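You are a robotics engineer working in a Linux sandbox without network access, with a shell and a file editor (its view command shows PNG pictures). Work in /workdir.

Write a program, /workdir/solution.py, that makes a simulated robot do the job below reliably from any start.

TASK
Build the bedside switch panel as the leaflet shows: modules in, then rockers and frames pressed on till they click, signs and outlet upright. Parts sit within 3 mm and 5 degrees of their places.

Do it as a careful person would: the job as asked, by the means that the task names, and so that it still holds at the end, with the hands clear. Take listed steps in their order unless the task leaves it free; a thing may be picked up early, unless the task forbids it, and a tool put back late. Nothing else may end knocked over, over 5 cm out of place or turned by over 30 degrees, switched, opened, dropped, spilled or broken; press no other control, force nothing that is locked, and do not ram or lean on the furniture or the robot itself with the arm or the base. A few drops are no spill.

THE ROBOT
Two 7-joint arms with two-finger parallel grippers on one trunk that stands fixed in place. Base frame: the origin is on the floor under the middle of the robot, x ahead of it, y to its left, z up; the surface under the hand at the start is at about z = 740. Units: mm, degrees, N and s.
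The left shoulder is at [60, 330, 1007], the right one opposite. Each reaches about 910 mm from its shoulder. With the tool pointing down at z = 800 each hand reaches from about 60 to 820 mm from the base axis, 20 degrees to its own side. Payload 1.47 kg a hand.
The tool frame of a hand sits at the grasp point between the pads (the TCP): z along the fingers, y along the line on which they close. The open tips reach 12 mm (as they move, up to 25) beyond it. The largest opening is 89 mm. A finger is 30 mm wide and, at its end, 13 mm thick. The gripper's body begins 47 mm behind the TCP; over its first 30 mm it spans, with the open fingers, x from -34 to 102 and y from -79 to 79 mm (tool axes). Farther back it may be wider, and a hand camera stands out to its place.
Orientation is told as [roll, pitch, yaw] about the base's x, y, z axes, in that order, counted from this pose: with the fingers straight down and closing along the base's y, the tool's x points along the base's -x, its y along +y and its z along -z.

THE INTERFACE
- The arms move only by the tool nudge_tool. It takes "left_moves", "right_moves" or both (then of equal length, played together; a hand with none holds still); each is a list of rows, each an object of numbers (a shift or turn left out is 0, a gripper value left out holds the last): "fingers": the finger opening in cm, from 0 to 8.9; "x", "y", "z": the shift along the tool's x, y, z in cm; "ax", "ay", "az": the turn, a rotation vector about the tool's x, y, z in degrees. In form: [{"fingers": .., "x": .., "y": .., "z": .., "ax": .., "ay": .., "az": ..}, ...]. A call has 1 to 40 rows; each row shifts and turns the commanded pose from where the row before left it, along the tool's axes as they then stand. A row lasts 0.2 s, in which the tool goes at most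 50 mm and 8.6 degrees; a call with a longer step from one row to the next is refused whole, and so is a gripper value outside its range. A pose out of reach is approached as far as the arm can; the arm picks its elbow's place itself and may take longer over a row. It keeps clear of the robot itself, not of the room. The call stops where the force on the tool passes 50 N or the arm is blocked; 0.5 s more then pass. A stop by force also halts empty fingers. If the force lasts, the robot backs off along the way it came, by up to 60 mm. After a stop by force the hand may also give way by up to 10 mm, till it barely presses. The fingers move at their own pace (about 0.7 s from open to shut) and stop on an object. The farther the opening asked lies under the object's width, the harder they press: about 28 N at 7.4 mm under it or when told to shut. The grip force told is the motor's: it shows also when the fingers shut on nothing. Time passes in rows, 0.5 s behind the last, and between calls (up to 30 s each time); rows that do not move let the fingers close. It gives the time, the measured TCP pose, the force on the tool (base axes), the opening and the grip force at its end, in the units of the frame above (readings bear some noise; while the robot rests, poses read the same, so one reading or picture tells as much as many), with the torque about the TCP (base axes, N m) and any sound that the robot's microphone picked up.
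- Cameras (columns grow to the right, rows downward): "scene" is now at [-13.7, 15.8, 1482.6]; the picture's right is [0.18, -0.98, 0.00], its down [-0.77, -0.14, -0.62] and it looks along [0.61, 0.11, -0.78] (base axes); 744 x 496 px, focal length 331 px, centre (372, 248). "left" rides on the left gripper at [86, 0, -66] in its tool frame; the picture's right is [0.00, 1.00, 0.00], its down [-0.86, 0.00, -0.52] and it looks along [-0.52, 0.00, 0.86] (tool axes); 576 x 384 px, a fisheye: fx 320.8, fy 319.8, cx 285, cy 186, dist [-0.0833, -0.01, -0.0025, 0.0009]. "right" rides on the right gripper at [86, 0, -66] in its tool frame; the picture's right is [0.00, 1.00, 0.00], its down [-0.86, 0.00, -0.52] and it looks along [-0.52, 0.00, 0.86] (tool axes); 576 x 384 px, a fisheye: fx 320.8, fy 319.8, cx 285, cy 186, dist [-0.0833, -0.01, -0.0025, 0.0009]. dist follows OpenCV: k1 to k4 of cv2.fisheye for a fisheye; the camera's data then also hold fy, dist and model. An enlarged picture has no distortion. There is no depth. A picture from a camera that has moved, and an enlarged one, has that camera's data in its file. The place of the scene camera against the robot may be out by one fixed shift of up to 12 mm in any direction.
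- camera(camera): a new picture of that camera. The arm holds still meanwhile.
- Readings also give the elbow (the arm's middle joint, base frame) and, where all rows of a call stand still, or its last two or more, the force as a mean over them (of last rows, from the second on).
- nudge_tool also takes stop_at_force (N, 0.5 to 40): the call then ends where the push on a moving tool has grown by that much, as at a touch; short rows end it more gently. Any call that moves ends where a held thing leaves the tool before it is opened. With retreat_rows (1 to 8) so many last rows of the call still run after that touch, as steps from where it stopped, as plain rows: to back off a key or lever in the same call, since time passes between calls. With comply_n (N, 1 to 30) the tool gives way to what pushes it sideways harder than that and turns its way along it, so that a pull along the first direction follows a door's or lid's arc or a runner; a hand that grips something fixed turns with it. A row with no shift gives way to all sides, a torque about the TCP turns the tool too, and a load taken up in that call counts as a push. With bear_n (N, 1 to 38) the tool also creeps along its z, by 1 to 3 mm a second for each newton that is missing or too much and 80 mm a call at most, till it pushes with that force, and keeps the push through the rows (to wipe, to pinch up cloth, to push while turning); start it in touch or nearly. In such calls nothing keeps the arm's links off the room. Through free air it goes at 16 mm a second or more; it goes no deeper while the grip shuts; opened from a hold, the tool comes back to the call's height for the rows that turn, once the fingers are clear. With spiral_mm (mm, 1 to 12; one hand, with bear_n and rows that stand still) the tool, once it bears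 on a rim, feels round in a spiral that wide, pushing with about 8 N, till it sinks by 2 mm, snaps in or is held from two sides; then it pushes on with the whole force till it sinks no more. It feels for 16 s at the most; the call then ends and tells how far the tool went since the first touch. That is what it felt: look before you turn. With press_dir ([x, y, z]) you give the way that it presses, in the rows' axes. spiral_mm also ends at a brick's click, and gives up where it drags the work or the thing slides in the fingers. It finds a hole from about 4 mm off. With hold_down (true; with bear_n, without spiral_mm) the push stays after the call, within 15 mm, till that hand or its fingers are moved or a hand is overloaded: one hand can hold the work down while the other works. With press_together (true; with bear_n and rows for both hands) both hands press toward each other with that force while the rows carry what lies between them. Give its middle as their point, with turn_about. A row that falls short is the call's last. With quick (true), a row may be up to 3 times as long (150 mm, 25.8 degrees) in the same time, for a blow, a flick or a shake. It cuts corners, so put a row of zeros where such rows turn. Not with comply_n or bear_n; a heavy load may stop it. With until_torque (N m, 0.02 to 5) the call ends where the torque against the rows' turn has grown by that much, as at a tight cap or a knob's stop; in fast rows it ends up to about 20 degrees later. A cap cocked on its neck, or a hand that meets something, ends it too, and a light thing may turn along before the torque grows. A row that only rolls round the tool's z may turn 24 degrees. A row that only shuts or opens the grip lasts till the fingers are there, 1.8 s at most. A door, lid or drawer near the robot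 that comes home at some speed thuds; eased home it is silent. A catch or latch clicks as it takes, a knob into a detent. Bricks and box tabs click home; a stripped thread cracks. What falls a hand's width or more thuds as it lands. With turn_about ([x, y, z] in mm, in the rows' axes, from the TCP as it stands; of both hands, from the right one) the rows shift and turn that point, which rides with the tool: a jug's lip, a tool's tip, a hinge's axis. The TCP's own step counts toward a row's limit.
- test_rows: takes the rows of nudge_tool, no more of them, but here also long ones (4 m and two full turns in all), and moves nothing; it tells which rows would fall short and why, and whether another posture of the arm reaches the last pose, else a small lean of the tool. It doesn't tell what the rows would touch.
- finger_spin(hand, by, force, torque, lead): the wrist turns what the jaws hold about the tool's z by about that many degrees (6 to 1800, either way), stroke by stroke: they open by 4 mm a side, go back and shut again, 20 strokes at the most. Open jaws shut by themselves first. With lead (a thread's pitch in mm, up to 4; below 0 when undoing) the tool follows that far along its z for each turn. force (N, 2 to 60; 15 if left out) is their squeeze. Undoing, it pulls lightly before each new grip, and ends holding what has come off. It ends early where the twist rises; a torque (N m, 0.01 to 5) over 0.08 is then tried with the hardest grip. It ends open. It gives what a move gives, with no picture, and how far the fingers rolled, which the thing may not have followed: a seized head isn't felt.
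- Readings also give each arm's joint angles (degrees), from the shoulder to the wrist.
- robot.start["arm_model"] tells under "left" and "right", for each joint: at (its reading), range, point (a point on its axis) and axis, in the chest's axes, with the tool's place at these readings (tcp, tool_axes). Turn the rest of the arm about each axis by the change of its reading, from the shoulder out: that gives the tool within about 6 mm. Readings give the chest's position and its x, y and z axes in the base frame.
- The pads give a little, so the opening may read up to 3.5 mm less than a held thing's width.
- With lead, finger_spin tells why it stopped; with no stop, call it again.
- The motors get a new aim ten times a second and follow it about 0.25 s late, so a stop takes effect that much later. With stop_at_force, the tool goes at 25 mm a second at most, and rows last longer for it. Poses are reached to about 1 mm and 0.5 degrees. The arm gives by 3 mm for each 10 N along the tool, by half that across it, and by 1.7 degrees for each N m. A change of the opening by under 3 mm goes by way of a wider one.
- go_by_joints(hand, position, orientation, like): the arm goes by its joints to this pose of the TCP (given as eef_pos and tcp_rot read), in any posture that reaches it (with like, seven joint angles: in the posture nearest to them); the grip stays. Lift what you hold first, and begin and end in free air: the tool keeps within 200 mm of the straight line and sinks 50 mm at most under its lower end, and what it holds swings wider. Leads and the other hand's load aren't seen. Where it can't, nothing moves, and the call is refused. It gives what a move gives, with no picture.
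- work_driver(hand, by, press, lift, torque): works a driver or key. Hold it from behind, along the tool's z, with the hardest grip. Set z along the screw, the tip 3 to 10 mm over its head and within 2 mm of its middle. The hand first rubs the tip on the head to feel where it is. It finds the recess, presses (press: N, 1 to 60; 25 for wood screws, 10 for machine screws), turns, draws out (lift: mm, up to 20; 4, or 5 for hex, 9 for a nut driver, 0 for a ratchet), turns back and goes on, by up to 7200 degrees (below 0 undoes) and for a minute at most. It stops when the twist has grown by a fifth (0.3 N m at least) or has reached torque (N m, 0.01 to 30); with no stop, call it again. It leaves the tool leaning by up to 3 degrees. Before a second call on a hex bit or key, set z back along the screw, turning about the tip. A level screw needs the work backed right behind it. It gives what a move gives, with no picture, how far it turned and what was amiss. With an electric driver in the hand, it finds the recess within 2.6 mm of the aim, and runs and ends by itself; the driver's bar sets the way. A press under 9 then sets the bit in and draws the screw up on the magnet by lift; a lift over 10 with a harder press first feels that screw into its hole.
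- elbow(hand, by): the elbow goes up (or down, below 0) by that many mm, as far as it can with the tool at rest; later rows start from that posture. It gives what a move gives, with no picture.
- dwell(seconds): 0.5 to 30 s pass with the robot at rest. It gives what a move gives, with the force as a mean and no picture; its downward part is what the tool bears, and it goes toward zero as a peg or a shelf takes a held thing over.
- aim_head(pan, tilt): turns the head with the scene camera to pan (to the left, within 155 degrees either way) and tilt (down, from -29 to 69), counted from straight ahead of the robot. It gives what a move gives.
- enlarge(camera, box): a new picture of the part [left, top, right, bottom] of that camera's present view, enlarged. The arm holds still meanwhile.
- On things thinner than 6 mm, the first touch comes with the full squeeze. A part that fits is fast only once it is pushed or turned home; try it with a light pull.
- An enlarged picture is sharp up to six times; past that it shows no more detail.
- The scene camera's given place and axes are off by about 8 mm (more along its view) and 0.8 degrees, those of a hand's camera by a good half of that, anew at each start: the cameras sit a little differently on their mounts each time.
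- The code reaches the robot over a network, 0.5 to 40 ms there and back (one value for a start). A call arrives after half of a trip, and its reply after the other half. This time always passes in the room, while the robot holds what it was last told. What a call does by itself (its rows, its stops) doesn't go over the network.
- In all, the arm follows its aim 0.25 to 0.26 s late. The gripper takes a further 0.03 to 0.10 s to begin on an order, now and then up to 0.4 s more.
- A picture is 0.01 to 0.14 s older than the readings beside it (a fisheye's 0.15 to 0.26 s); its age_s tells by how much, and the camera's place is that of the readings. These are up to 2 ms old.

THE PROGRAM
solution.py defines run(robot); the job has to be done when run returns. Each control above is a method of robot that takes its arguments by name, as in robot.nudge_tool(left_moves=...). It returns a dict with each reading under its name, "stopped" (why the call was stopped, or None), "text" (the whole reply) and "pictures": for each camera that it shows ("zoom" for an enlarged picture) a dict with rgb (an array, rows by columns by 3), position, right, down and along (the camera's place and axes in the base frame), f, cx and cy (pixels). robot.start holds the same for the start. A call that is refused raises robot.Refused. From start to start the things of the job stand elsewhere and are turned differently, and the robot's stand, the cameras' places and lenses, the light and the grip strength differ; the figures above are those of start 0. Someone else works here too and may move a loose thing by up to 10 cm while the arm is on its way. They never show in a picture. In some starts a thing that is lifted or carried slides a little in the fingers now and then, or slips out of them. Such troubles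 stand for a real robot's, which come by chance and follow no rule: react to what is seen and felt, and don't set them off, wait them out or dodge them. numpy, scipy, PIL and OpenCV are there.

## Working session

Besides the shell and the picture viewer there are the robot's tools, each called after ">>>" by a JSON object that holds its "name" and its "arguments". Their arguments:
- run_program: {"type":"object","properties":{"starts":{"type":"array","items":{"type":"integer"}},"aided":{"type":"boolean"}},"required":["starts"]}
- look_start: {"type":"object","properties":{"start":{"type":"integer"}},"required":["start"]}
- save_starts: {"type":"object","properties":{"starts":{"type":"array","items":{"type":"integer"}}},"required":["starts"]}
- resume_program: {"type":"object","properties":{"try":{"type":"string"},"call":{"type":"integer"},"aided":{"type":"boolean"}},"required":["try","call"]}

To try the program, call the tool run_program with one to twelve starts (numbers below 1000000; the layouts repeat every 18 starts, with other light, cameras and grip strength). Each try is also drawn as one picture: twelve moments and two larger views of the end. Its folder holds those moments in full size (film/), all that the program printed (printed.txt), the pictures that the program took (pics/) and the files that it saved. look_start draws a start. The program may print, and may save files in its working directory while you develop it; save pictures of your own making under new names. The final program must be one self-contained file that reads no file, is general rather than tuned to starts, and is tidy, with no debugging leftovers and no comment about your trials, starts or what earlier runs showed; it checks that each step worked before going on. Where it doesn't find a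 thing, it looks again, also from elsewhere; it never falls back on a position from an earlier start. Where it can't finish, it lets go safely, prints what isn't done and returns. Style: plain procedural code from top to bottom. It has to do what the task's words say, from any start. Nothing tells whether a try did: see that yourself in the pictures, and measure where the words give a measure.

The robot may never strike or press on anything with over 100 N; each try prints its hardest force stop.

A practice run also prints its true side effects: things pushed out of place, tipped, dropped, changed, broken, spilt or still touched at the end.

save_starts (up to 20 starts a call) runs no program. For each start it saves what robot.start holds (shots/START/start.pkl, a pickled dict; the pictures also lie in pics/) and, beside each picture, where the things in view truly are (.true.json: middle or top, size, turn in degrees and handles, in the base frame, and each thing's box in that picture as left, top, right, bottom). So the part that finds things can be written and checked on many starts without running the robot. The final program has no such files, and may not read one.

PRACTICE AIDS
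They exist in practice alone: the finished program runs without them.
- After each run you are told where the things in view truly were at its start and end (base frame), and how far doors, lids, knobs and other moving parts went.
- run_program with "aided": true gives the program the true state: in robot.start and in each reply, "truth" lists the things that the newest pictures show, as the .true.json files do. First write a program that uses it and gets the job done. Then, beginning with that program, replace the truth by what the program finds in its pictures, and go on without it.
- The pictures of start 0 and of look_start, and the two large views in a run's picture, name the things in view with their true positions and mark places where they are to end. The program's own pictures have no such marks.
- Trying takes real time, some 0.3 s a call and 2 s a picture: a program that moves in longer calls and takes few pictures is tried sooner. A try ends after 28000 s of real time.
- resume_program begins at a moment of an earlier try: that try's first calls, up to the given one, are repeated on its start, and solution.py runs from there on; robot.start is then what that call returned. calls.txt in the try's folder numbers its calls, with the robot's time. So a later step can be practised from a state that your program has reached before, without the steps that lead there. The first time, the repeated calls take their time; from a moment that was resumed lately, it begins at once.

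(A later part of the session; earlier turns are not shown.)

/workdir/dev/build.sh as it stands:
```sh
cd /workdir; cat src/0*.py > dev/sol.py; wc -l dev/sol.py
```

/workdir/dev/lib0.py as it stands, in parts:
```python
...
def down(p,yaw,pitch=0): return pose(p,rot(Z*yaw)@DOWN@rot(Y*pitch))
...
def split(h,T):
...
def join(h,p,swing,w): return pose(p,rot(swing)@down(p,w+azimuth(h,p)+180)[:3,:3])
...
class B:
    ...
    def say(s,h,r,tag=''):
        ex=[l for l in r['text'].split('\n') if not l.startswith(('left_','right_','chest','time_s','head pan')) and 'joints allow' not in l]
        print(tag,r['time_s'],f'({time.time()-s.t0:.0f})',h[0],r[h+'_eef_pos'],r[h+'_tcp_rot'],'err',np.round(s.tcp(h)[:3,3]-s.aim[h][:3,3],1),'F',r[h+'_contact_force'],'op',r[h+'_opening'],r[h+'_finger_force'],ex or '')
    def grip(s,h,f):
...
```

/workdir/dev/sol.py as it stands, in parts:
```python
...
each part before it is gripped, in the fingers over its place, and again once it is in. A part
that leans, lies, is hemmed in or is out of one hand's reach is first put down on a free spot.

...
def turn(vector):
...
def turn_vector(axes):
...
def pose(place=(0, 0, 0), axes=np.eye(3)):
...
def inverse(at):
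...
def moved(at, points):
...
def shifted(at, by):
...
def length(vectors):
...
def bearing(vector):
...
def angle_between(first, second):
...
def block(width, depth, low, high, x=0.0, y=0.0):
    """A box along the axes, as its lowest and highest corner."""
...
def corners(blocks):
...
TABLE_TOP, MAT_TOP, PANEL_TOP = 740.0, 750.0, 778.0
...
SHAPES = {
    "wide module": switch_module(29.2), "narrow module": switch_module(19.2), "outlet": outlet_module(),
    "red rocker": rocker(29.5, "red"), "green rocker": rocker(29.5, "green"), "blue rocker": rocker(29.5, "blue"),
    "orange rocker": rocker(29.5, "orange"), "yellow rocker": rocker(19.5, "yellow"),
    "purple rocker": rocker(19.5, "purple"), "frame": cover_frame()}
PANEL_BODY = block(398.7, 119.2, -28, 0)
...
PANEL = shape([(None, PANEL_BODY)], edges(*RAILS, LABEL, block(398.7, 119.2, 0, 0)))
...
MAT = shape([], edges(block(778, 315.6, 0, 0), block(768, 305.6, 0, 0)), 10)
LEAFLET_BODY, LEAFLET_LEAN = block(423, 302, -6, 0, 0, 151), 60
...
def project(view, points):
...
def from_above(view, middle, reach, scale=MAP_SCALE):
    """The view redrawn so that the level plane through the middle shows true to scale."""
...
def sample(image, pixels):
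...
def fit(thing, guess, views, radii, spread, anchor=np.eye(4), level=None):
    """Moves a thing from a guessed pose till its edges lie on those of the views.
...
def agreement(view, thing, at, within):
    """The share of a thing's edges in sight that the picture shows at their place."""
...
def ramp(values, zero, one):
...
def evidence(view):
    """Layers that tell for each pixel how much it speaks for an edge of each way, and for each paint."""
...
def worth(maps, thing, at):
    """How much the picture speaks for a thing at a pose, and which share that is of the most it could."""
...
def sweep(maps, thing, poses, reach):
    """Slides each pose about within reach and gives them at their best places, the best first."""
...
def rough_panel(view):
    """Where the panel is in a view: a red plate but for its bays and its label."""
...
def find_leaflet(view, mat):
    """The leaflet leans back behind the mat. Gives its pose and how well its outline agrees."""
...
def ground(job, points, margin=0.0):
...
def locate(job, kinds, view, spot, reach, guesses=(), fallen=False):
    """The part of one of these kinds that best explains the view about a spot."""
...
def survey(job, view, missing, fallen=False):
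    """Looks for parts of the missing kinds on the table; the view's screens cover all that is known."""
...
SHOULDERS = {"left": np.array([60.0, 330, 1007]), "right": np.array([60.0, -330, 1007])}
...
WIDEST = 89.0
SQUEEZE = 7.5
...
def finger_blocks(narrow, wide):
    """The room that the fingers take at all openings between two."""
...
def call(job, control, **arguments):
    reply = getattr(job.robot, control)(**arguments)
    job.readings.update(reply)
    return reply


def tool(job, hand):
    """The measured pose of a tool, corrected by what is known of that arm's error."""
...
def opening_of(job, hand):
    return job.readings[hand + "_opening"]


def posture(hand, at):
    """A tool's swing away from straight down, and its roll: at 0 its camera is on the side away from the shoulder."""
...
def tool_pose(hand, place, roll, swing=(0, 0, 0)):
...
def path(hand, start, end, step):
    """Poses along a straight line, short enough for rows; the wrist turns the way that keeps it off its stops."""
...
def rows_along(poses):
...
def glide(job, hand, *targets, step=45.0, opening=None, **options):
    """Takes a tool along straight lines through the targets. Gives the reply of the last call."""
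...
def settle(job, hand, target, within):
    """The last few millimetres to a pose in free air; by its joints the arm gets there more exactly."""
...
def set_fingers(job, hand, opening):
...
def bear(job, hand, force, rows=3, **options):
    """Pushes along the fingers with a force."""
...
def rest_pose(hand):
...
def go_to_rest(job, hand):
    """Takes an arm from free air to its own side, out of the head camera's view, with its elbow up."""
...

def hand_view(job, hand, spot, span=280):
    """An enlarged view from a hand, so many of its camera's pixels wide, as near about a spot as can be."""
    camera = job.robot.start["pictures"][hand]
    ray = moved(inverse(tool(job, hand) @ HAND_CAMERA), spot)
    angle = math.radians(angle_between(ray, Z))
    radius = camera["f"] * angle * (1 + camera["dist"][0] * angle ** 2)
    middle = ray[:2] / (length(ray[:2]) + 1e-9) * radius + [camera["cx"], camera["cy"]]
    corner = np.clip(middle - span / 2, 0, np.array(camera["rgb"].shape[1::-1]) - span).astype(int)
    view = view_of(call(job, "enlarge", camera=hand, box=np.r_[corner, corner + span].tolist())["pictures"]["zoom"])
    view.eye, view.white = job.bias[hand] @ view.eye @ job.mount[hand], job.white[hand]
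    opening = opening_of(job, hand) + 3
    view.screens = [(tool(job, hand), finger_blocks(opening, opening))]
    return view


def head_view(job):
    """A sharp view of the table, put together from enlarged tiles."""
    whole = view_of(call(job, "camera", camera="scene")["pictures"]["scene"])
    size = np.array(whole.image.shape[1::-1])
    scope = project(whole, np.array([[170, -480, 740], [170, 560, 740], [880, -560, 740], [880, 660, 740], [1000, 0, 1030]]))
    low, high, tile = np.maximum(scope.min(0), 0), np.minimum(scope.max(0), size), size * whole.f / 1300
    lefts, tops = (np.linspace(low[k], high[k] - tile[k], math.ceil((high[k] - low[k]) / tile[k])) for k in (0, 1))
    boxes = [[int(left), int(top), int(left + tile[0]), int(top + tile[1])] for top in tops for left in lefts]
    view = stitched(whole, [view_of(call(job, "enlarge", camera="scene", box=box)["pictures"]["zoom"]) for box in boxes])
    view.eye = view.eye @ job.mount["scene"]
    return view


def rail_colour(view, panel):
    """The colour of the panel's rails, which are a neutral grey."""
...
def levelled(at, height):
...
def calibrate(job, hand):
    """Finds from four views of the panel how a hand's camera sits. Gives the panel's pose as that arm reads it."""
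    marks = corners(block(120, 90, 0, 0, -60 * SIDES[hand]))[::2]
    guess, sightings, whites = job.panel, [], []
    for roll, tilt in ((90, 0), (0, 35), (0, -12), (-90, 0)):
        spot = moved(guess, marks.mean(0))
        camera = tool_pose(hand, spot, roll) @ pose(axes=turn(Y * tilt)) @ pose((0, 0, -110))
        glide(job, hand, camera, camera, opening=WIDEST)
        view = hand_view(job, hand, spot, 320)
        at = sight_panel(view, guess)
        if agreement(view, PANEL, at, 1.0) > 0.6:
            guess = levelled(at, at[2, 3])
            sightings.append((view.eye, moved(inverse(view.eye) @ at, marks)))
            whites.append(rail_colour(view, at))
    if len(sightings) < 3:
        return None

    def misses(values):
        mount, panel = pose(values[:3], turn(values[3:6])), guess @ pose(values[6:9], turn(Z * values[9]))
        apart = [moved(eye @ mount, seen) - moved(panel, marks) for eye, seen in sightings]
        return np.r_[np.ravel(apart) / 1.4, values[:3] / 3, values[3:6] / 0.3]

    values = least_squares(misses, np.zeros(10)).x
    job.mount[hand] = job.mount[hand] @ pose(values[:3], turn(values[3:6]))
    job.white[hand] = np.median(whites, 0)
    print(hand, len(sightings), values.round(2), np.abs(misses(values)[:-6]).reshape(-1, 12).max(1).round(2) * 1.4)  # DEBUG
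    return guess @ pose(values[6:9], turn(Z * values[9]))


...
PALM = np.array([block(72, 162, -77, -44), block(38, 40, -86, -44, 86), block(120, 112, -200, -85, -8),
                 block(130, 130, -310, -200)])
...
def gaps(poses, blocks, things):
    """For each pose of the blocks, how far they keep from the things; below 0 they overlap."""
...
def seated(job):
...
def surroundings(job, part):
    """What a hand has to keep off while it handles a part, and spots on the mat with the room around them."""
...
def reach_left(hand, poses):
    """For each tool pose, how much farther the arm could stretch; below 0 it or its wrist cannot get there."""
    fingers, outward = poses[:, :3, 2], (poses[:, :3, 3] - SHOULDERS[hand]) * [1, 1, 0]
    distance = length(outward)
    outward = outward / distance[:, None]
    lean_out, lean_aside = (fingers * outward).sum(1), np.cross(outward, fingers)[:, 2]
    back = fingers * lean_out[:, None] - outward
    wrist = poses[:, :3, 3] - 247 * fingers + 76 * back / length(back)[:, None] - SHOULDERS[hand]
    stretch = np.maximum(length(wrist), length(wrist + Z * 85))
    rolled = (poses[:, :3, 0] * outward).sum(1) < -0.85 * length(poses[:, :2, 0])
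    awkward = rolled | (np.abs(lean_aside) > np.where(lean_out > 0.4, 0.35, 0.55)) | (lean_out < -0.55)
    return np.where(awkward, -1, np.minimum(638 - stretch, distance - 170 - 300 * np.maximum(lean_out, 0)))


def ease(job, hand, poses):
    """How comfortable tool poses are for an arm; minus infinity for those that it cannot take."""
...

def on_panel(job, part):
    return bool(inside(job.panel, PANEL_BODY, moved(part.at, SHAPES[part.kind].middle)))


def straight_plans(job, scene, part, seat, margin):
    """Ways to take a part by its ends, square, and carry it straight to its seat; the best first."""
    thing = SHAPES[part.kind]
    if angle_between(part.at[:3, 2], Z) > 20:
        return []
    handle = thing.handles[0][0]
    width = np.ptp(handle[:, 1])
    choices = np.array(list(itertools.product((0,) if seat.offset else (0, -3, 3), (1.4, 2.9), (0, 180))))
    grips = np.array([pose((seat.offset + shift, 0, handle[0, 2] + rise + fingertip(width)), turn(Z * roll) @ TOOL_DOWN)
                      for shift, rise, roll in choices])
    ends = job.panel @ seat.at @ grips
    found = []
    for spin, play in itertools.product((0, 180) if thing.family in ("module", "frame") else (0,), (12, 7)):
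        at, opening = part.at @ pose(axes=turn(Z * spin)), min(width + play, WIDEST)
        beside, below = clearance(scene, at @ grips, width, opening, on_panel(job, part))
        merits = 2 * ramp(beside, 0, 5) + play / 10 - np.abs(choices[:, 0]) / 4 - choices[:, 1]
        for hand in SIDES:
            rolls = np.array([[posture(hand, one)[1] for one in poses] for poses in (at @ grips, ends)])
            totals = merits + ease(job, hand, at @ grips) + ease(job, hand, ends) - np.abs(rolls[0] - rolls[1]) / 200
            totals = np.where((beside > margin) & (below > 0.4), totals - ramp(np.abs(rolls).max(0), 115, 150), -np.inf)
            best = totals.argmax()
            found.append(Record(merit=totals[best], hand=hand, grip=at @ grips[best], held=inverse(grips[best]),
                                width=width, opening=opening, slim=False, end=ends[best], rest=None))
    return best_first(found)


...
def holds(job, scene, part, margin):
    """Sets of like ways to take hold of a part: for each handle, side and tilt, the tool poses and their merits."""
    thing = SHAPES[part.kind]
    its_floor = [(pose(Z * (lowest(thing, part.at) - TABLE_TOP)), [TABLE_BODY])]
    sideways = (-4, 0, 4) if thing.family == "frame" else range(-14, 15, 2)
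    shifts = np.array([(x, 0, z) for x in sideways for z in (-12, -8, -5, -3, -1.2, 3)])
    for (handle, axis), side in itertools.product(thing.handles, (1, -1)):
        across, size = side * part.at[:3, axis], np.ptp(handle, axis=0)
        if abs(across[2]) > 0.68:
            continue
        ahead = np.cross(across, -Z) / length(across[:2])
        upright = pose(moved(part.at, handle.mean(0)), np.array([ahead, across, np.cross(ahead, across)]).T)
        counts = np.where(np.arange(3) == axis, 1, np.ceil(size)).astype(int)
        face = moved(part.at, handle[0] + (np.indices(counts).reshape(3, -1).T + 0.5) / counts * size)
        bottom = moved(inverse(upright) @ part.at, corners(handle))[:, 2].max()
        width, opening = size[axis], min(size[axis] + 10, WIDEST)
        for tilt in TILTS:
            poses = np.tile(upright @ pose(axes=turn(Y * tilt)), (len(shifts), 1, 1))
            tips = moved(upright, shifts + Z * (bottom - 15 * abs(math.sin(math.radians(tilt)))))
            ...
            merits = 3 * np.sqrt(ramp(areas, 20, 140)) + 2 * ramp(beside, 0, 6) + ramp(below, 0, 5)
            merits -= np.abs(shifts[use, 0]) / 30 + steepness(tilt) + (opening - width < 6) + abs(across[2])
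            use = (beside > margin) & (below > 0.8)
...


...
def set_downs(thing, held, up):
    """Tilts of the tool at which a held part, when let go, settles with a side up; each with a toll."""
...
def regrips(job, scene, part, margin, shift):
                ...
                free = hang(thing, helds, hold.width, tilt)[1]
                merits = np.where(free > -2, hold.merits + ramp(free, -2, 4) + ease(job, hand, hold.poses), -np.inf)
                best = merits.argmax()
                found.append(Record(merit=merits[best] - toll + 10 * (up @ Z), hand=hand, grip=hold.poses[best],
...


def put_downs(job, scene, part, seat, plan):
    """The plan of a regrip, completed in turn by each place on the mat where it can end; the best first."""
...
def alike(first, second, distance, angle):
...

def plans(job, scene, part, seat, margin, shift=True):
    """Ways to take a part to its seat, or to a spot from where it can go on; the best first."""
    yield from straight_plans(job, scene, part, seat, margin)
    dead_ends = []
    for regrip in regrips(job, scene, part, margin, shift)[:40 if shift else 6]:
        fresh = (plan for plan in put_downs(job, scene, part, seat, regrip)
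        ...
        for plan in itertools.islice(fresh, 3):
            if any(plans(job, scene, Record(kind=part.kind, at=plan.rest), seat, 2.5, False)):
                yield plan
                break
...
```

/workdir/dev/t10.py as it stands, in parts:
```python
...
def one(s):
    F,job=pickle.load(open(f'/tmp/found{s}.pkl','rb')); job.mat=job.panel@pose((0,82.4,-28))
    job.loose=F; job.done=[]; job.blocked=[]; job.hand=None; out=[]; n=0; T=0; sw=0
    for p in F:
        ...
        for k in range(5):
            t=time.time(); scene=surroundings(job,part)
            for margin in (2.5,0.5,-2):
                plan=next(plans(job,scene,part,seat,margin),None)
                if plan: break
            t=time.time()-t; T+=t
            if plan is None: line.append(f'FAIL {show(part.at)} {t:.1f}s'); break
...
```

View /workdir/pics/a.png

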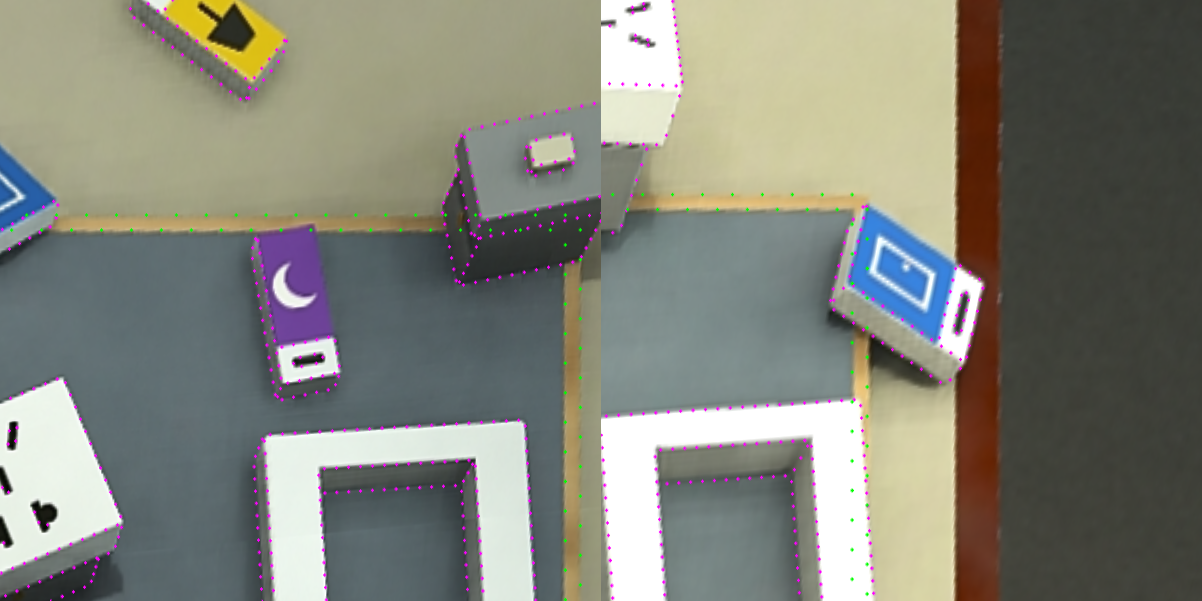

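```bash
cd /workdir; python - <<'E'
p='src/07_plan.py'; s=open(p).read()
s=s.replace('''    for (handle, axis), side in itertools.product(thing.handles, (1, -1)):
        across, size = side * part.at[:3, axis], np.ptp(handle, axis=0)
        if abs(across[2]) > 0.68:
            continue
        ahead = np.cross(across, -Z) / length(across[:2])
        upright = pose(moved(part.at, handle.mean(0)), np.array([ahead, across, np.cross(ahead, across)]).T)
        counts = np.where(np.arange(3) == axis, 1, np.ceil(size)).astype(int)
        face = moved(part.at, handle[0] + (np.indices(counts).reshape(3, -1).T + 0.5) / counts * size)
        bottom = moved(inverse(upright) @ part.at, corners(handle))[:, 2].max()
''','''    for (handle, axis), side, skew in itertools.product(thing.handles, (1, -1), (0,) if margin > 2 else (0, -12, 12)):
        across, size = side * part.at[:3, axis], np.ptp(handle, axis=0)
        if abs(across[2]) > 0.68:
            continue
        ahead = np.cross(across, -Z) / length(across[:2])
        upright = pose(moved(part.at, handle.mean(0)), np.array([ahead, across, np.cross(ahead, across)]).T @ turn(X * skew))
        counts = np.where(np.arange(3) == axis, 1, np.ceil(size)).astype(int)
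        face = moved(part.at, handle[0] + (np.indices(counts).reshape(3, -1).T + 0.5) / counts * size)
        face += across * size[axis] / 2 * np.sign(across @ upright[:3, 2]) * -1
        bottom = moved(inverse(upright), face)[:, 2].max() + 0.5
''')
s=s.replace("(opening - width < 6) + abs(across[2])","(opening - width < 6) + abs(across[2]) + abs(skew) / 12")
s=s.replace("np.minimum(638 - stretch","np.minimum(643 - stretch")
s=s.replace('''def on_panel(job, part):''','''def twist(job, hand, poses):
    """A toll on turning a hand far from how it stands."""
    return 0.4 * (1 - poses[:, :3, 0] @ job.aim[hand][:3, 0])


def on_panel(job, part):''')
s=s.replace('''            totals = merits + ease(job, hand, at @ grips) + ease(job, hand, ends) - np.abs(rolls[0] - rolls[1]) / 200
            totals = np.where((beside > margin) & (below > 0.4), totals - ramp(np.abs(rolls).max(0), 115, 150), -np.inf)
''','''            totals = merits + ease(job, hand, at @ grips) + ease(job, hand, ends) - twist(job, hand, at @ grips)
            totals -= np.abs(rolls[0] - rolls[1]) / 200 + ramp(np.abs(rolls).max(0), 115, 150)
            totals = np.where((beside > margin) & (below > 0.4), totals, -np.inf)
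''')
s=s.replace('''                merits = np.where(free > -2, hold.merits + ramp(free, -2, 4) + ease(job, hand, hold.poses), -np.inf)
''','''                merits = hold.merits + ramp(free, -2, 4) + ease(job, hand, hold.poses) - twist(job, hand, hold.poses)
                merits = np.where(free > -2, merits, -np.inf)
''')
s=s.replace('''def plans(job, scene, part, seat, margin, shift=True):
    """Ways to take a part to its seat, or to a spot from where it can go on; the best first."""
    yield from straight_plans(job, scene, part, seat, margin)
    dead_ends = []
''','''def detours(job, scene, part, seat, margin, shift):
    """Ways to take a part to a spot on the mat from where it can go on to its seat; the best first."""
    dead_ends = []
''').replace('''            if any(plans(job, scene, Record(kind=part.kind, at=plan.rest), seat, 2.5, False)):
''','''            later = Record(kind=part.kind, at=plan.rest)
            if straight_plans(job, scene, later, seat, 2.5) or any(detours(job, scene, later, seat, 2.5, False)):
''')
s+='''

def choose_plan(job, part, seat, only_aside=False):
    """The best next step for a part, with as much room around the fingers as can be had; None if there is none."""
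    scene = surroundings(job, part)
    for margin in (2.5, 0.5, -1.5):
        straight = [] if only_aside else straight_plans(job, scene, part, seat, margin)
        for plan in itertools.chain(straight, detours(job, scene, part, seat, margin, True)):
            if sum(alike(plan.grip, grip, 8, 12) for grip in part.failures) < 2:
                return plan
    return None
'''
open(p,'w').write(s)

p='src/06_look.py'; s=open(p).read()
s=s.replace('''    camera = job.robot.start["pictures"][hand]
''','''    call(job, "dwell", seconds=0.5)
    camera = job.robot.start["pictures"][hand]
''')
s=s.replace('''    view.eye = view.eye @ job.mount["scene"]
''','''    view.eye, view.white = view.eye @ job.mount["scene"], job.white["scene"]
''')
s=s.replace("glide(job, hand, camera, camera, opening=WIDEST)","glide(job, hand, camera, opening=WIDEST)")
s+='''

def panel_from_afar(view):
    """The panel's pose in a view of the head, or None."""
    at, score = rough_panel(view)
    for radii in ((8, 6, 4, 3), (2, 1.5, 1)):
        at = fit(PANEL, at, [view], radii, (10, 10, 12, 1, 1, 4))
    return at if score > 500 else None


def find_mat(view, panel):
    guess = panel @ pose((0, 82, MAT_TOP - PANEL_TOP))
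    maps = evidence(from_above(view, guess[:3, 3], (330, 560)))
    at = sweep(maps, MAT, [guess @ pose(axes=turn(Z * yaw)) for yaw in np.arange(-12, 12.1, 0.5)], 110)[0][1]
    return fit(MAT, at, [view], (3, 2, 1.5), (4, 4, 0.01, 0.01, 0.01, 1))


def assembly(job):
    """The panel with what is in it, as a thing to look for; the parts have some play and count for less."""
    pieces = [(PANEL, np.zeros(3), 1)] + [(SHAPES[seat.kind], seat.at[:3, 3], 0.3) for seat in job.done]
    return Record(points=np.concatenate([one.points + place for one, place, _ in pieces]),
                  ways=np.concatenate([one.ways for one, _, _ in pieces]),
                  shares=np.concatenate([one.shares * weight for one, _, weight in pieces]),
                  blocks=np.concatenate([one.blocks + place for one, place, _ in pieces]))


def sight_seat(job, view, seat):
    """A seat's pose by a hand's view of the panel around it, or None if the panel is not there."""
    thing, anchor = assembly(job), pose(seat.at[:3, 3] * X)
    best, most = None, 0.45
    for shift in ((0, 0), (4, 0), (-4, 0), (0, 4), (0, -4)):
        at = fit(thing, job.panel @ pose((*shift, 0)), [view], (4, 3, 2, 1.2, 0.8, 0.5), (4, 4, 2, 0.3, 0.3, 1), anchor)
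        share = agreement(view, thing, at, 0.7)
        if share > most:
            best, most = at, share
        if most > 0.7:
            break
    job.note = most  # DEBUG
    if best is None:
        return None
    place = best @ seat.at
    place = levelled(place, place[2, 3])
    job.panel = levelled(place @ inverse(seat.at), PANEL_TOP)
    return place


def sight_held(view, thing, guess):
    """The pose of a part between the fingers, where it may have slid or lie the other way round; or None."""
    middle = pose(thing.middle)
    maps = evidence(from_above(view, moved(guess, thing.middle), 85))
    best, most = None, 0.3
    for spin in (0, 180) if thing.family in ("rocker", "outlet") else (0,):
        poses = [guess @ middle @ pose(axes=turn(Y * tip) @ turn(Z * spin)) @ inverse(middle) for tip in range(-30, 31, 10)]
        for start in [poses[3]] + [at for _, at in sweep(maps, thing, poses, 14)[:2]]:
            at = fit(thing, start, [view], (3, 2, 1.2, 0.8, 0.5), (3, 1.5, 2, 0.7, 3, 0.7), middle)
            quality = worth(maps, thing, at)[1] - angle_between(at[:3, 2], guess[:3, 2]) / 200
            if quality > most + 0.02:
                best, most = at, quality
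    view.note = most  # DEBUG
    return best


def known_things(job, but=None):
    return [(job.panel, [PANEL_BODY])] + seated(job) + [(part.at, SHAPES[part.kind].hull) for part in job.loose if part is not but]


def missing_kinds(job):
    kinds = [seat.kind for step in LEAFLET_STEPS for seat in step if not is_done(job, seat)]
    for part in job.loose:
        like = [kind for kind in kinds if kind == part.kind] or [
            kind for kind in kinds if SHAPES[kind].family == SHAPES[part.kind].family]
        if like:
            kinds.remove(like[0])
    return kinds


def is_done(job, seat):
    return any(one is seat for one in job.done)


def look_alikes(job, part):
    """The kinds, of those still to be put in, for which a part may have been taken from afar or from behind."""
    family, due = SHAPES[part.kind].family, {seat.kind for step in LEAFLET_STEPS for seat in step if not is_done(job, seat)}
    return [kind for kind in SHAPES if kind in due and kind != part.kind and SHAPES[kind].family == family]


def inspect(job, hand, part):
    """Measures a part, and its neighbours, from close by. Tells whether it is there."""
    spot = moved(part.at, SHAPES[part.kind].middle)
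    view = hand_view(job, hand, spot, 340 if part.fallen else 280)
    fingers = view.screens
    for other in sorted(job.loose, key=lambda one: one is part):
        place = moved(other.at, SHAPES[other.kind].middle)
        pixel = project(view, place)
        if other is not part and not other.sure and length(place - spot) < 100 and 50 < pixel.min() and pixel.max() < 500:
            view.screens = fingers + known_things(job, other)
            found = locate(job, [other.kind], view, place, 10, [other.at])
            if found.quality > CLOSE_QUALITY:
                other.at, other.sure = found.at, True
    view.screens = fingers + known_things(job, part)
    if part.fallen or on_panel(job, part):
        view.screens = fingers + [(at, hull) for at, hull in view.screens[1:] if hull is SHAPES[part.kind].hull]
    twins = look_alikes(job, part)
    tries = [([part.kind] + (twins if "module" in part.kind else []), 14, False), ([part.kind] + twins, 14, True),
             ([part.kind], 80, True)]
    for kinds, reach, fallen in tries[2 * part.fallen:]:
        found = locate(job, kinds, view, spot, reach, [part.at], fallen)
        if found.quality > CLOSE_QUALITY:
            part.kind, part.at, part.sure, part.fallen = found.kind, found.at, True, False
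            return True
    return False


def loose_part(found):
    return Record(kind=found.kind, at=found.at, sure=False, fallen=False, failures=[])


def take_stock(job, view, fallen):
    """Adds the missing parts that a wide view shows to those that are known."""
    points = moved(job.mat, np.array(list(itertools.product(range(-370, 371, 20), range(-140, 141, 20), [0]))))
    shade = np.nanmedian(np.r_[sample(view.image, project(view, points)[None])[0, :, 1], view.white[1] - MAT_SHADE])
    view.white = view.white + shade + MAT_SHADE - view.white[1]
    view.screens += known_things(job)
    job.loose += [loose_part(found) for found in survey(job, view, missing_kinds(job), fallen)]
'''
s=s.replace('''

def hand_view(''','''CLOSE_QUALITY = 0.4
MAT_SHADE = 0.45


def hand_view(''',1)
open(p,'w').write(s)

p='src/05_arms.py'; s=open(p).read()
s=s.replace('''    job.readings.update(reply)
''','''    job.readings.update(reply)
    job.clicks += "snap" in reply["text"] or "click" in reply["text"]
''')
open(p,'w').write(s)
E
cat > src/08_handle.py <<'E'


# ---------------------------------------------------------------- handling

CARRY_HEIGHT = 808.0


def overhang(at, load):
    """How far the fingers, or the corners of what they hold, hang under the TCP."""
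    return -(np.concatenate([corners(finger_blocks(50, 50)), load]) @ at[2, :3]).min()


def route(job, hand, start, target, load=np.zeros((0, 3))):
    """Poses by which a tool gets to another: up, across over all the parts and clear of the leaflet, and down."""
    height = CARRY_HEIGHT + max(overhang(start, load), overhang(target, load))
    first, last = (shifted(at, Z * max(height - at[2, 3], 0)) for at in (start, target))
    leaflet, back = [(job.leaflet, [LEAFLET_BODY])], -100 * job.mat[:3, 1]
    wanted = min(gaps(np.array([first, last]), PALM, leaflet).min() - 2, 12)
    for stops in ([], [shifted(first, back)], [shifted(last, back)], [shifted(first, back), shifted(last, back)]):
        way = [first, *stops, last]
        if gaps(np.concatenate([path(hand, *leg, 30) for leg in zip(way, way[1:])]), PALM, leaflet).min() > wanted:
            break
    way = [start, *way, target]
    return [end for begin, end in zip(way, way[1:]) if not alike(begin, end, 0.5, 0.5)] or [target]


def holding(job, hand, width):
    return abs(opening_of(job, hand) - width) < 3.6


def travel(job, hand, target, load=np.zeros((0, 3)), opening=None):
    """Takes a tool to a pose over the parts. Tells whether it got there with what it held."""
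    width = opening_of(job, hand)
    for _ in range(3):
        glide(job, hand, *route(job, hand, job.aim[hand], target, load), opening=opening)
        if len(load) and not holding(job, hand, width):
            return False
        if job.aim[hand] is target:
            return True
    return alike(tool(job, hand), target, 12, 4)


def lower(job, hand, target, step=5.0, force=6.0):
    """Goes down to a pose, or till the tool meets something. Gives the height that is left."""
    glide(job, hand, target, step=step, stop_at_force=force)
    return tool(job, hand)[2, 3] - target[2, 3]


def rise(job, hand, height, step=15.0):
    """Straight up. After a push the aim of the arm lies deeper than the tool, so it may take a second go."""
    goal = tool(job, hand)[2, 3] + height
    for _ in range(3):
        job.aim[hand] = tool(job, hand)
        if goal - job.aim[hand][2, 3] > 4:
            glide(job, hand, shifted(job.aim[hand], Z * (goal - job.aim[hand][2, 3])), step=step)


def rest(job):
    if job.hand:
        travel(job, job.hand, rest_pose(job.hand), opening=WIDEST)
        job.hand = None


def take_over(job, hand):
    if job.hand != hand:
        rest(job)
        job.hand = hand


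def within_reach(job, hand, stops):
    """Asks the robot whether an arm can follow a tour through some poses."""
    poses = [job.aim[hand]]
    for stop in stops:
        for target in route(job, hand, poses[-1], stop):
            leg = path(hand, poses[-1], target, 45)
            poses += leg[::-6][::-1]
    return hand + " hand would fall short" not in job.robot.test_rows(**{hand + "_moves": rows_along(poses)[:40]})


def over_grip(plan):
    """Where a hand waits to look at the part that it is about to take: drawn back, and with its camera not low."""
    tilt = math.degrees(math.asin(plan.grip[2, 0]))
    tips = plan.grip @ pose(Z * 20, turn(Y * -min(tilt, 0)))
    return shifted(tips @ pose(Z * -105), Z * 85 * (1 - math.cos(math.radians(max(tilt, 0)))))


def overlook(job, spot, distance):
    """A hand and a pose for it from which its camera looks down on a spot."""
    choices = [(hand, tool_pose(hand, spot, 0) @ pose(axes=turn(Y * tilt)) @ pose(Z * -distance), tilt)
               for hand in SIDES for tilt in (20, 5, 35)]
    return max(choices, key=lambda one: np.nan_to_num(ease(job, one[0], one[1][None])[0]) - abs(one[2] - 20) / 50
               - length(spot - SHOULDERS[one[0]]) / 1000)[:2]


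def take(job, part, plan):
    """Grips a part as planned. Gives its pose in the tool's frame, or None with the hand clear again."""
    hand, grip = plan.hand, plan.grip
    clear = max(CARRY_HEIGHT - 16 - grip[2, 3] + overhang(grip, np.zeros((0, 3))), 18)
    glide(job, hand, shifted(grip, Z * (clear + 8)), opening=plan.opening)
    settle(job, hand, shifted(grip, Z * clear), 1.2)
    if plan.opening - plan.width < 6 and lower(job, hand, shifted(grip, Z * 17)) < 3:
        settle(job, hand, shifted(grip, Z * 15), 0.5)
    if plan.slim:
        lower(job, hand, shifted(grip, Z * 3))
        lower(job, hand, shifted(grip, Z * -3), 1.0, 4.0)
        glide(job, hand, shifted(job.aim[hand], Z * 1.5))
    else:
        lower(job, hand, grip)
    if tool(job, hand)[2, 3] - grip[2, 3] < 3.5:
        set_fingers(job, hand, plan.width - SQUEEZE)
        if holding(job, hand, plan.width):
            held = inverse(tool(job, hand)) @ grip @ plan.held
            held[1, 3] = plan.held[1, 3]
            return held
        set_fingers(job, hand, plan.opening)
    rise(job, hand, 40)
    part.failures.append(grip)
    return None


def mark_dropped(job, hand, part):
    thing, below = SHAPES[part.kind], moved(tool(job, hand), Z * 20)
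    part.at = levelled(pose(below), ground(job, below))
    part.fallen, part.sure = True, False
    print("A", part.kind, "slipped out of the fingers.")


def put_down(job, part, seat, plan):
    """Sets a held part down on the mat, where planned or, if something is in the way, elsewhere."""
    thing, hand = SHAPES[part.kind], plan.hand
    for attempt in range(4):
        arrived = travel(job, hand, shifted(plan.end, Z * 45), moved(plan.held, thing.corners))
        left = lower(job, hand, shifted(plan.end, Z * 6)) + 6 if arrived else math.inf
        if left < 8:
            lower(job, hand, shifted(plan.end, Z * -6), 2.0, 4.0)
        if not holding(job, hand, plan.width):
            return mark_dropped(job, hand, part)
        if left < 8 or attempt == 3:
            break
        job.blocked.append((plan.rest, thing.hull))
        plan = next(put_downs(job, surroundings(job, part), part, seat, plan), plan)
    set_fingers(job, hand, plan.opening + 4 * (plan.opening < 80))
    part.at, part.sure, part.failures = plan.rest, False, []
    rise(job, hand, 35)


def line_up(job, hand, part, seat, plan):
    """Brings a held part just over its seat by sight. Gives the seat's pose, or None if the part cannot go in so."""
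    thing = SHAPES[part.kind]
    for look in range(4):
        at = tool(job, hand) @ plan.held
        view = hand_view(job, hand, moved(at, thing.middle), 340 if thing.family == "frame" else 280)
        at = sight_held(view, thing, tool(job, hand) @ plan.held)
        if at is None:
            return None
        plan.held = inverse(tool(job, hand)) @ at
        view.screens.append((at, thing.hull))
        place = sight_seat(job, view, seat)
        if place is None:
            job.panel_lost = True
            return None
        fingers = corners(finger_blocks(plan.width, plan.width)[::2])
        tips = moved(inverse(plan.held), fingers[fingers[:, 2] > 0])
        crowded = seat.offset and tips[:, 0].mean() * np.sign(seat.offset) < abs(seat.offset) - 3
        if at[:3, 0] @ place[:3, 0] < 0 or crowded or (thing.family != "rocker" and tips[:, 2].min() + seat.at[2, 3] < -1.5):
            return None
        miss = inverse(place) @ at
        job.miss = miss  # DEBUG
        if length(miss[:2, 3]) < 0.4 + 0.2 * look and miss[2, 3] < seat.guided + 4 and length(turn_vector(miss)) < 1.5:
            break
        settle(job, hand, place @ pose(Z * (seat.guided + 2)) @ inverse(plan.held), 0.35)
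    return place


def press_home(job, hand, part, seat, plan, place):
    """Lowers a lined-up part into its seat, feeling for it if need be. Tells whether it got home."""
    must_click, clicks = SHAPES[part.kind].family in ("rocker", "frame"), job.clicks
    home = place @ inverse(plan.held)
    lower(job, hand, shifted(job.aim[hand], Z * (home[2, 3] - 2.5 - tool(job, hand)[2, 3])), 1.5 if must_click else 2.5)
    for force, options in ((8, {"spiral_mm": 2.5}), (14, {})):
        left = tool(job, hand)[2, 3] - home[2, 3]
        if job.clicks > clicks or left < 2 and not must_click or not holding(job, hand, plan.width):
            break
        if left > 2 or not options:
            bear(job, hand, force, **options)
    return job.clicks > clicks if must_click else tool(job, hand)[2, 3] - home[2, 3] < 2.5


def sits_well(job, hand, seat):
    """Looks whether a module that was let go sits in its seat."""
    thing = SHAPES[seat.kind]
    view = hand_view(job, hand, moved(job.panel @ seat.at, thing.middle + Z * 10))
    fingers, view.screens = view.screens, view.screens + [(job.panel @ seat.at, thing.hull)]
    place = sight_seat(job, view, seat)
    if place is None:
        return False
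    view.screens = fingers + [(place @ inverse(seat.at), assembly(job).blocks)]
    at = fit(thing, place, [view], (2, 1.2, 0.8, 0.5), (1, 1, 2, 1, 1, 1), pose(Z * 30))
    job.miss, job.note = inverse(place) @ at, agreement(view, thing, at, 0.7)  # DEBUG
    return alike(at @ pose(Z * 30), place @ pose(Z * 30), 2.2, 4) and agreement(view, thing, at, 0.7) > 0.55


def put_in(job, part, seat, plan):
    """Takes a held part to its seat and puts it in; if that fails, the part is set down on the mat."""
    thing, hand = SHAPES[part.kind], plan.hand
    over = job.panel @ seat.at @ pose(Z * (seat.guided + 6)) @ inverse(plan.held)
    if travel(job, hand, shifted(over, Z * 10), moved(plan.held, thing.corners)):
        lower(job, hand, over)
        for _ in range(3):
            place = line_up(job, hand, part, seat, plan) if holding(job, hand, plan.width) else None
            if place is None:
                break
            if press_home(job, hand, part, seat, plan, place):
                set_fingers(job, hand, plan.width + 12)
                rise(job, hand, 14, 7)
                rise(job, hand, 32)
                part.at = job.panel @ seat.at
                if thing.family in ("rocker", "frame") or sits_well(job, hand, seat):
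                    job.loose = [one for one in job.loose if one is not part]
                    job.done.append(seat)
                return
            rise(job, hand, max(over[2, 3] - tool(job, hand)[2, 3], 6), 4)
            settle(job, hand, over, 1.0)
    if not holding(job, hand, plan.width):
        return mark_dropped(job, hand, part)
    part.failures.append(plan.grip)
    plan.up, plan.tilt = Z, min(set_downs(thing, plan.held, Z) or [(0, 0)], key=lambda one: one[1])[0]
    back = Record(**{**vars(plan), "end": plan.grip, "rest": part.at})
    put_down(job, part, seat, next(put_downs(job, surroundings(job, part), part, seat, plan), back))
E
cat > src/09_job.py <<'E'


# ---------------------------------------------------------------- the job

def get_bearings(job):
    """Finds the panel, calibrates the cameras on it, and finds the mat, the leaflet and the parts."""
    call(job, "aim_head", pan=5, tilt=55)
    view = head_view(job)
    seen = panel_from_afar(view)
    if seen is None:
        return False
    job.panel = levelled(seen, PANEL_TOP)
    for hand in SIDES:
        own = calibrate(job, hand)
        glide(job, hand, rest_pose(hand))
        if own is None or hand != "left" and not alike(own, job.panel, 14, 1.5):
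            return False
        job.panel = levelled(own, PANEL_TOP) if hand == "left" else job.panel
        change = job.panel @ inverse(own)
        job.bias[hand], job.aim[hand] = change @ job.bias[hand], change @ job.aim[hand]
    eye = job.panel @ inverse(seen) @ view.eye
    job.mount["scene"], view.eye = job.mount["scene"] @ inverse(view.eye) @ eye, eye
    view.white = job.white["scene"] = rail_colour(view, job.panel)
    job.mat = find_mat(view, job.panel)
    job.leaflet = find_leaflet(view, job.mat)[0]
    take_stock(job, view, False)
    return True


def wide_views(job):
    """Views of the table, one after the other: from the head, then from the hands over place after place."""
    rest(job)
    view = head_view(job)
    seen = panel_from_afar(view)
    if seen is not None and (job.panel_lost or not alike(seen, job.panel, 12, 3)):
        job.panel, job.panel_lost = levelled(seen, PANEL_TOP), False
    yield view
    for x, y in ((-130, 170), (-380, 170), (-330, -40), (-80, -40), (80, -40), (330, -40), (380, 170), (130, 170)):
        spot = moved(job.mat, np.array([x, y, 0]))
        hand, target = overlook(job, spot, 230)
        take_over(job, hand)
        if travel(job, hand, target, opening=WIDEST):
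            yield hand_view(job, hand, spot, 384)


def candidate(job, seat):
    """The part to fetch for a seat: parts and seats of a kind are paired from left to right."""
    def leftward(at):
        return moved(inverse(job.panel), at[:3, 3])[0]

    parts = sorted((part for part in job.loose if part.kind == seat.kind), key=lambda part: leftward(part.at))
    if not parts:
        return next((part for part in job.loose if seat.kind in look_alikes(job, part) and (
            part.at[2, 2] < 0.8 and not part.sure or part.at[2, 2] < -0.5)), None)
    before = sum(one.kind == seat.kind and one.at[0, 3] < seat.at[0, 3] and not is_done(job, one)
                 for step in LEAFLET_STEPS for one in step)
    return parts[min(before, len(parts) - 1)]


def find_part(job, seat):
    if candidate(job, seat) is None:
        for view in wide_views(job):
            take_stock(job, view, True)
            if candidate(job, seat) is not None:
                break
    return candidate(job, seat)


def approach(job, part, seat, only_aside=False):
    """Takes a hand over a part, measures it, and gives the plan for it; None if it is gone or cannot be taken."""
    kind = part.kind
    plan = None if part.fallen else choose_plan(job, part, seat, only_aside)
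    for look in range(5):
        hand, hover = (plan.hand, over_grip(plan)) if plan else overlook(job, moved(part.at, SHAPES[part.kind].middle), 130)
        take_over(job, hand)
        travel(job, hand, hover, opening=WIDEST)
        if not inspect(job, hand, part):
            job.loose = [one for one in job.loose if one is not part]
            return None
        before, plan = plan, choose_plan(job, part, seat, only_aside)
        if part.kind != kind or plan is None:
            return None
        if plan.hand == hand and (look > 1 or before and alike(over_grip(plan), hover, 45, 35)):
            if within_reach(job, hand, [plan.grip, plan.end]):
                return plan
            part.failures += [plan.grip] * 2
            plan = choose_plan(job, part, seat, only_aside)
    return None


def make_room(job, part):
    """Moves the nearest neighbour of a part that cannot be taken."""
    for other in sorted(job.loose, key=lambda one: length((one.at - part.at)[:3, 3]))[1:3]:
        seat = next(seat for step in LEAFLET_STEPS for seat in step if seat.kind == other.kind)
        job.blocked.append((pose(part.at[:3, 3]), [block(130, 130, -30, -10)]))
        plan = approach(job, other, seat, True)
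        if plan:
            plan.held = take(job, other, plan)
            if plan.held is not None:
                return put_down(job, other, seat, plan)


def fill(job, seat):
    """Fetches a part for a seat and puts it in, by way of the mat where it has to be gripped anew."""
    part = None
    for _ in range(14):
        if job.panel_lost:
            next(wide_views(job))
        if not any(one is part and one.kind == seat.kind for one in job.loose):
            part = find_part(job, seat)
        if part is None:
            return
        kind, plan = part.kind, approach(job, part, seat)
        if plan:
            plan.held = take(job, part, plan)
            if plan.held is not None:
                (put_in if plan.rest is None and kind == seat.kind else put_down)(job, part, seat, plan)
        elif any(one is part and one.kind == kind for one in job.loose):
            make_room(job, part)
            part.failures = []
        if is_done(job, seat):
            return


def run(robot):
    job = Record(robot=robot, readings=dict(robot.start), clicks=0, hand=None, aim={}, loose=[], done=[], blocked=[],
                 bias={hand: np.eye(4) for hand in SIDES}, mount={name: np.eye(4) for name in (*SIDES, "scene")},
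                 white={name: np.zeros(3) for name in (*SIDES, "scene")}, panel_lost=False)
    for hand in SIDES:
        go_to_rest(job, hand)
    if not any(get_bearings(job) for _ in range(3)):
        print("Not done: the panel was not found, so nothing was put in.")
        return
    for step in LEAFLET_STEPS:
        for seat in step + step:
            if not is_done(job, seat):
                fill(job, seat)
        if not all(is_done(job, seat) for seat in step):
            break
    rest(job)
    left = [seat.kind for step in LEAFLET_STEPS for seat in step if not is_done(job, seat)]
    print("Not done: " + ", ".join(left) + "." if left else "The panel is built.")
E
sh dev/build.sh
cat > dev/wrap.py <<'E'
"""dev wrapper: logs what sol does"""
import sys,pickle,time,traceback,importlib.util,shutil,os
import numpy as np, cv2
cv2.setNumThreads(1)
np.set_printoptions(suppress=True,precision=1,linewidth=200)
def instrument(sol):
    S=sol; Z=S.Z; st=S.Record(job=None,n=0,calls=0,view=None,t0=time.time(),notes=[],cpu=time.process_time())
    log=open('log.txt','w',buffering=1); os.makedirs('v',exist_ok=True)
    def say(*a): print(f"{st.job.readings['time_s'] if st.job else 0:6.1f} c{st.calls}",*a,file=log)
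    def note(*a): say('NOTE',*a); st.notes.append(' '.join(map(str,a)))
    def show(at): return 'None' if at is None else f"{at[:3,3].round(1)} y{S.bearing(at[:3,0]):.0f} u{(at[:3,2]*100).round().astype(int)}"
    def rel(at): return f"{at[:3,3].round(1)} r{S.turn_vector(at).round(1)}"
    def wrap(name,after=None,before=None):
        f=getattr(S,name)
        def g(*a,**k):
            b=before(*a,**k) if before else None
            t=time.process_time(); r=f(*a,**k); st.dt=time.process_time()-t; st.b=b
            if after: after(r,*a,**k)
            return r
        setattr(S,name,g)
    def a_call(r,job,control,**k):
        st.job=job; st.calls+=1
        ex=[l for l in r['text'].split('\n') if not l.startswith(('left_','right_','chest','time_s','head pan')) and 'joints allow' not in l and l.strip()] if control not in('enlarge','camera') else []
        ex=[e.replace('the force on the tool changed by as much as was asked','TOUCH').split('; the commanded')[0] for e in ex]
        if ex:
            h=job.hand or 'left'; say('   ',control,ex,'F',job.readings[h+'_contact_force'],'op',job.readings[h+'_opening'])
            if any('limit' in e or 'reach' in e or 'blocked' in e or 'left the' in e or 'thud' in e for e in ex): note(ex[-1][:90])
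    wrap('call',a_call)
    def snapshot(job): return {k:v for k,v in vars(job).items() if k not in('robot','readings')}
    def keep(view,job,**kw):
        st.n+=1; st.view=st.n
        im=np.nan_to_num(np.exp(view.image)-20).round().clip(0,255).astype(np.uint8)
        pickle.dump(dict(vars(view),image=cv2.imencode('.png',im)[1],job=snapshot(job),**kw),open(f'v/{st.n}.pkl','wb'))
    wrap('hand_view',lambda v,job,hand,spot,*a: keep(v,job,hand=hand,spot=spot,tool=S.tool(job,hand),by=sys._getframe(2).f_code.co_name))
    wrap('head_view',lambda v,job: (keep(v,job,by='head'),say('head view',st.n)))
    def a_locate(r,job,kinds,view,spot,reach,guesses=(),fallen=False):
        say('  locate v',st.view,kinds[0],len(kinds),'reach',reach,'->',getattr(r,'kind',''),show(getattr(r,'at',None)),f'q{r.quality:.2f} {st.dt:.1f}s')
        pickle.dump((st.view,kinds,spot,reach,list(guesses),fallen,view.screens,view.white,r),open('v/locate.pkl','ab'))
    wrap('locate',a_locate)
    def a_stock(r,job,view,fallen):
        say('stock',len(job.loose),'missing',S.missing_kinds(job),f'{st.dt:.0f}s')
        if fallen or S.missing_kinds(job): note('stock v',st.view,'missing',S.missing_kinds(job))
    wrap('take_stock',a_stock)
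    def a_plan(p,job,part,seat,*a):
        if p is None: note('no plan',part.kind,show(part.at),f'{st.dt:.1f}s'); return
        b=lambda at:f"roll{S.posture(p.hand,at)[1]:.0f} tilt{np.degrees(np.arcsin(at[2,0])):.0f}"
        say(' plan',part.kind,p.hand,f'w{p.width:.0f}/{p.opening:.0f}','slim'*bool(p.slim),b(p.grip),'->',b(p.end),'SEAT' if p.rest is None else show(p.rest),f'{st.dt:.1f}s')
    wrap('choose_plan',a_plan)
    wrap('inspect',lambda r,job,hand,part: say(' inspect',r,part.kind,show(part.at),'moved',(part.at-st.b[1])[:3,3].round(1)) or (not r and note('gone',part.kind,'v',st.view)) or (part.kind!=st.b[0] and note('kind',st.b[0],'is',part.kind)),lambda job,hand,part:(part.kind,part.at))
    wrap('within_reach',lambda r,*a: r or note('not within reach'))
    wrap('take',lambda r,job,part,plan: say(' take',r is not None,'off',(S.tool(job,plan.hand)-plan.grip)[:3,3].round(1),'op',S.opening_of(job,plan.hand)) or (r is None and note('take failed',part.kind)))
    wrap('put_down',lambda r,job,part,seat,plan: say(' put down',part.kind,show(part.at)))
    wrap('lower',lambda r,job,hand,target,*a: say('   lower left',round(r,1),'xy',(S.tool(job,hand)-target)[:2,3].round(1)))
    def a_held(r,view,thing,guess):
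        st.held=r; say('  held v',st.view,'None' if r is None else rel(S.inverse(guess)@r),f'q{getattr(view,"note",0):.2f}','in tool',None if r is None else (S.inverse(S.tool(st.job,st.job.hand))@r)[:3,3].round(1))
        if r is None or not S.alike(r,guess,5,8): note('held v',st.view,'None' if r is None else rel(S.inverse(guess)@r))
    wrap('sight_held',a_held)
    def a_seat(r,job,view,seat):
        say('  seat','None' if r is None else rel(S.inverse(st.b)@r),f'a{getattr(job,"note",0):.2f}','' if r is None or st.held is None else 'MISS '+rel(S.inverse(r)@st.held)); st.held=None
        if r is None: note('seat not seen v',st.view)
    wrap('sight_seat',a_seat,lambda job,view,seat: job.panel@seat.at)
    wrap('line_up',lambda r,job,hand,part,*a: r is None and note('line_up refused',part.kind))
    wrap('bear',lambda r,job,hand,force,**k: note('bear',force,'spiral'*bool(k)))
    wrap('press_home',lambda r,job,hand,part,seat,plan,place: say('  press',r,rel(S.inverse(place)@S.tool(job,hand)@plan.held)) or (not r and note('press failed',part.kind)))
    wrap('sits_well',lambda r,job,hand,seat: say('  sits',r,rel(job.miss),f'a{job.note:.2f}') or (not r and note('not sitting',seat.kind,'v',st.view)))
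    wrap('mark_dropped',lambda r,job,hand,part: note('DROP',part.kind,show(part.at)))
    wrap('make_room',None,lambda job,part: note('make room',part.kind))
    wrap('fill',lambda r,job,seat: say('== END',seat.kind,S.is_done(job,seat),f'real {time.time()-st.t0:.0f} cpu {time.process_time()-st.cpu:.0f}'),lambda job,seat: say('== FILL',seat.kind,seat.at[0,3].round(1)))
    wrap('get_bearings',lambda r,job: say('bearings',r,show(job.panel),'mat',rel(S.inverse(job.panel)@job.mat) if r else '',{h:rel(job.mount[h]) for h in job.mount},{h:(job.bias[h]@job.panel-job.panel)[:3,3].round(1) for h in job.bias}))
    return st,say
def run(robot):
    shutil.copy('/workdir/dev/sol.py','sol_used.py')
    spec=importlib.util.spec_from_file_location('sol','sol_used.py'); sol=importlib.util.module_from_spec(spec); spec.loader.exec_module(sol)
    st,say=instrument(sol)
    try: sol.run(robot)
    except Exception: say(traceback.format_exc()); print('CRASH',traceback.format_exc()[-500:])
    print(f'real {time.time()-st.t0:.0f} cpu {time.process_time()-st.cpu:.0f};','; '.join(st.notes)[:700])
E
cat > solution.py <<'E'
import sys
sys.path.insert(0,'/workdir/dev')
from wrap import run
E
cd dev; python - <<'E'
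import re
s=open('t10.py').read()
s=s.replace("job.hand=None; out","job.hand=None; job.aim={h:rest_pose(h) for h in SIDES}; out")
s=s.replace("""            t=time.time(); scene=surroundings(job,part)
            for margin in (2.5,0.5,-2):
                plan=next(plans(job,scene,part,seat,margin),None)
                if plan: break
""","""            t=time.time(); part.failures=[]; plan=choose_plan(job,part,seat); margin=2.5
""")
open('t10.py','w').write(s)
E
OMP_NUM_THREADS=1 python t10.py 12 -v
```

```text
1596 dev/sol.py
== 12 moves 26 switches 8 8s
wide module: l w29 ((28.0), (14.0))->((0.0), (14.0)) up[0 0 1] [672. 162.] m2.5 0.4s
outlet: r w50 ((-6.0), (28.0))->((0.0), (44.0)) up[0 0 1] [ 684. -222.] m2.5 0.5s
narrow module: r w19 ((20.0), (0.0))->((-0.0), (0.0)) up[0 0 1] [ 684. -162.] m2.5 0.9s
red rocker: l w50 ((98.0), (-14.0))->((15.0), (29.0)) up[0 0 1] [665. 163.] m2.5 0.5s
green rocker: l w30 ((21.0), (14.0))->((0.0), (14.0)) up[0 0 1] [672. 162.] m2.5 0.5s
blue rocker: r w30 ((-98.0), (-14.0))->((0.0), (1.0)) up[0 0 1] [ 684. -234.] m2.5 0.5s
yellow rocker: l w20 ((-13.0), (14.0))->((0.0), (14.0)) up[0 0 1] [684. 138.] m2.5 0.6s
```

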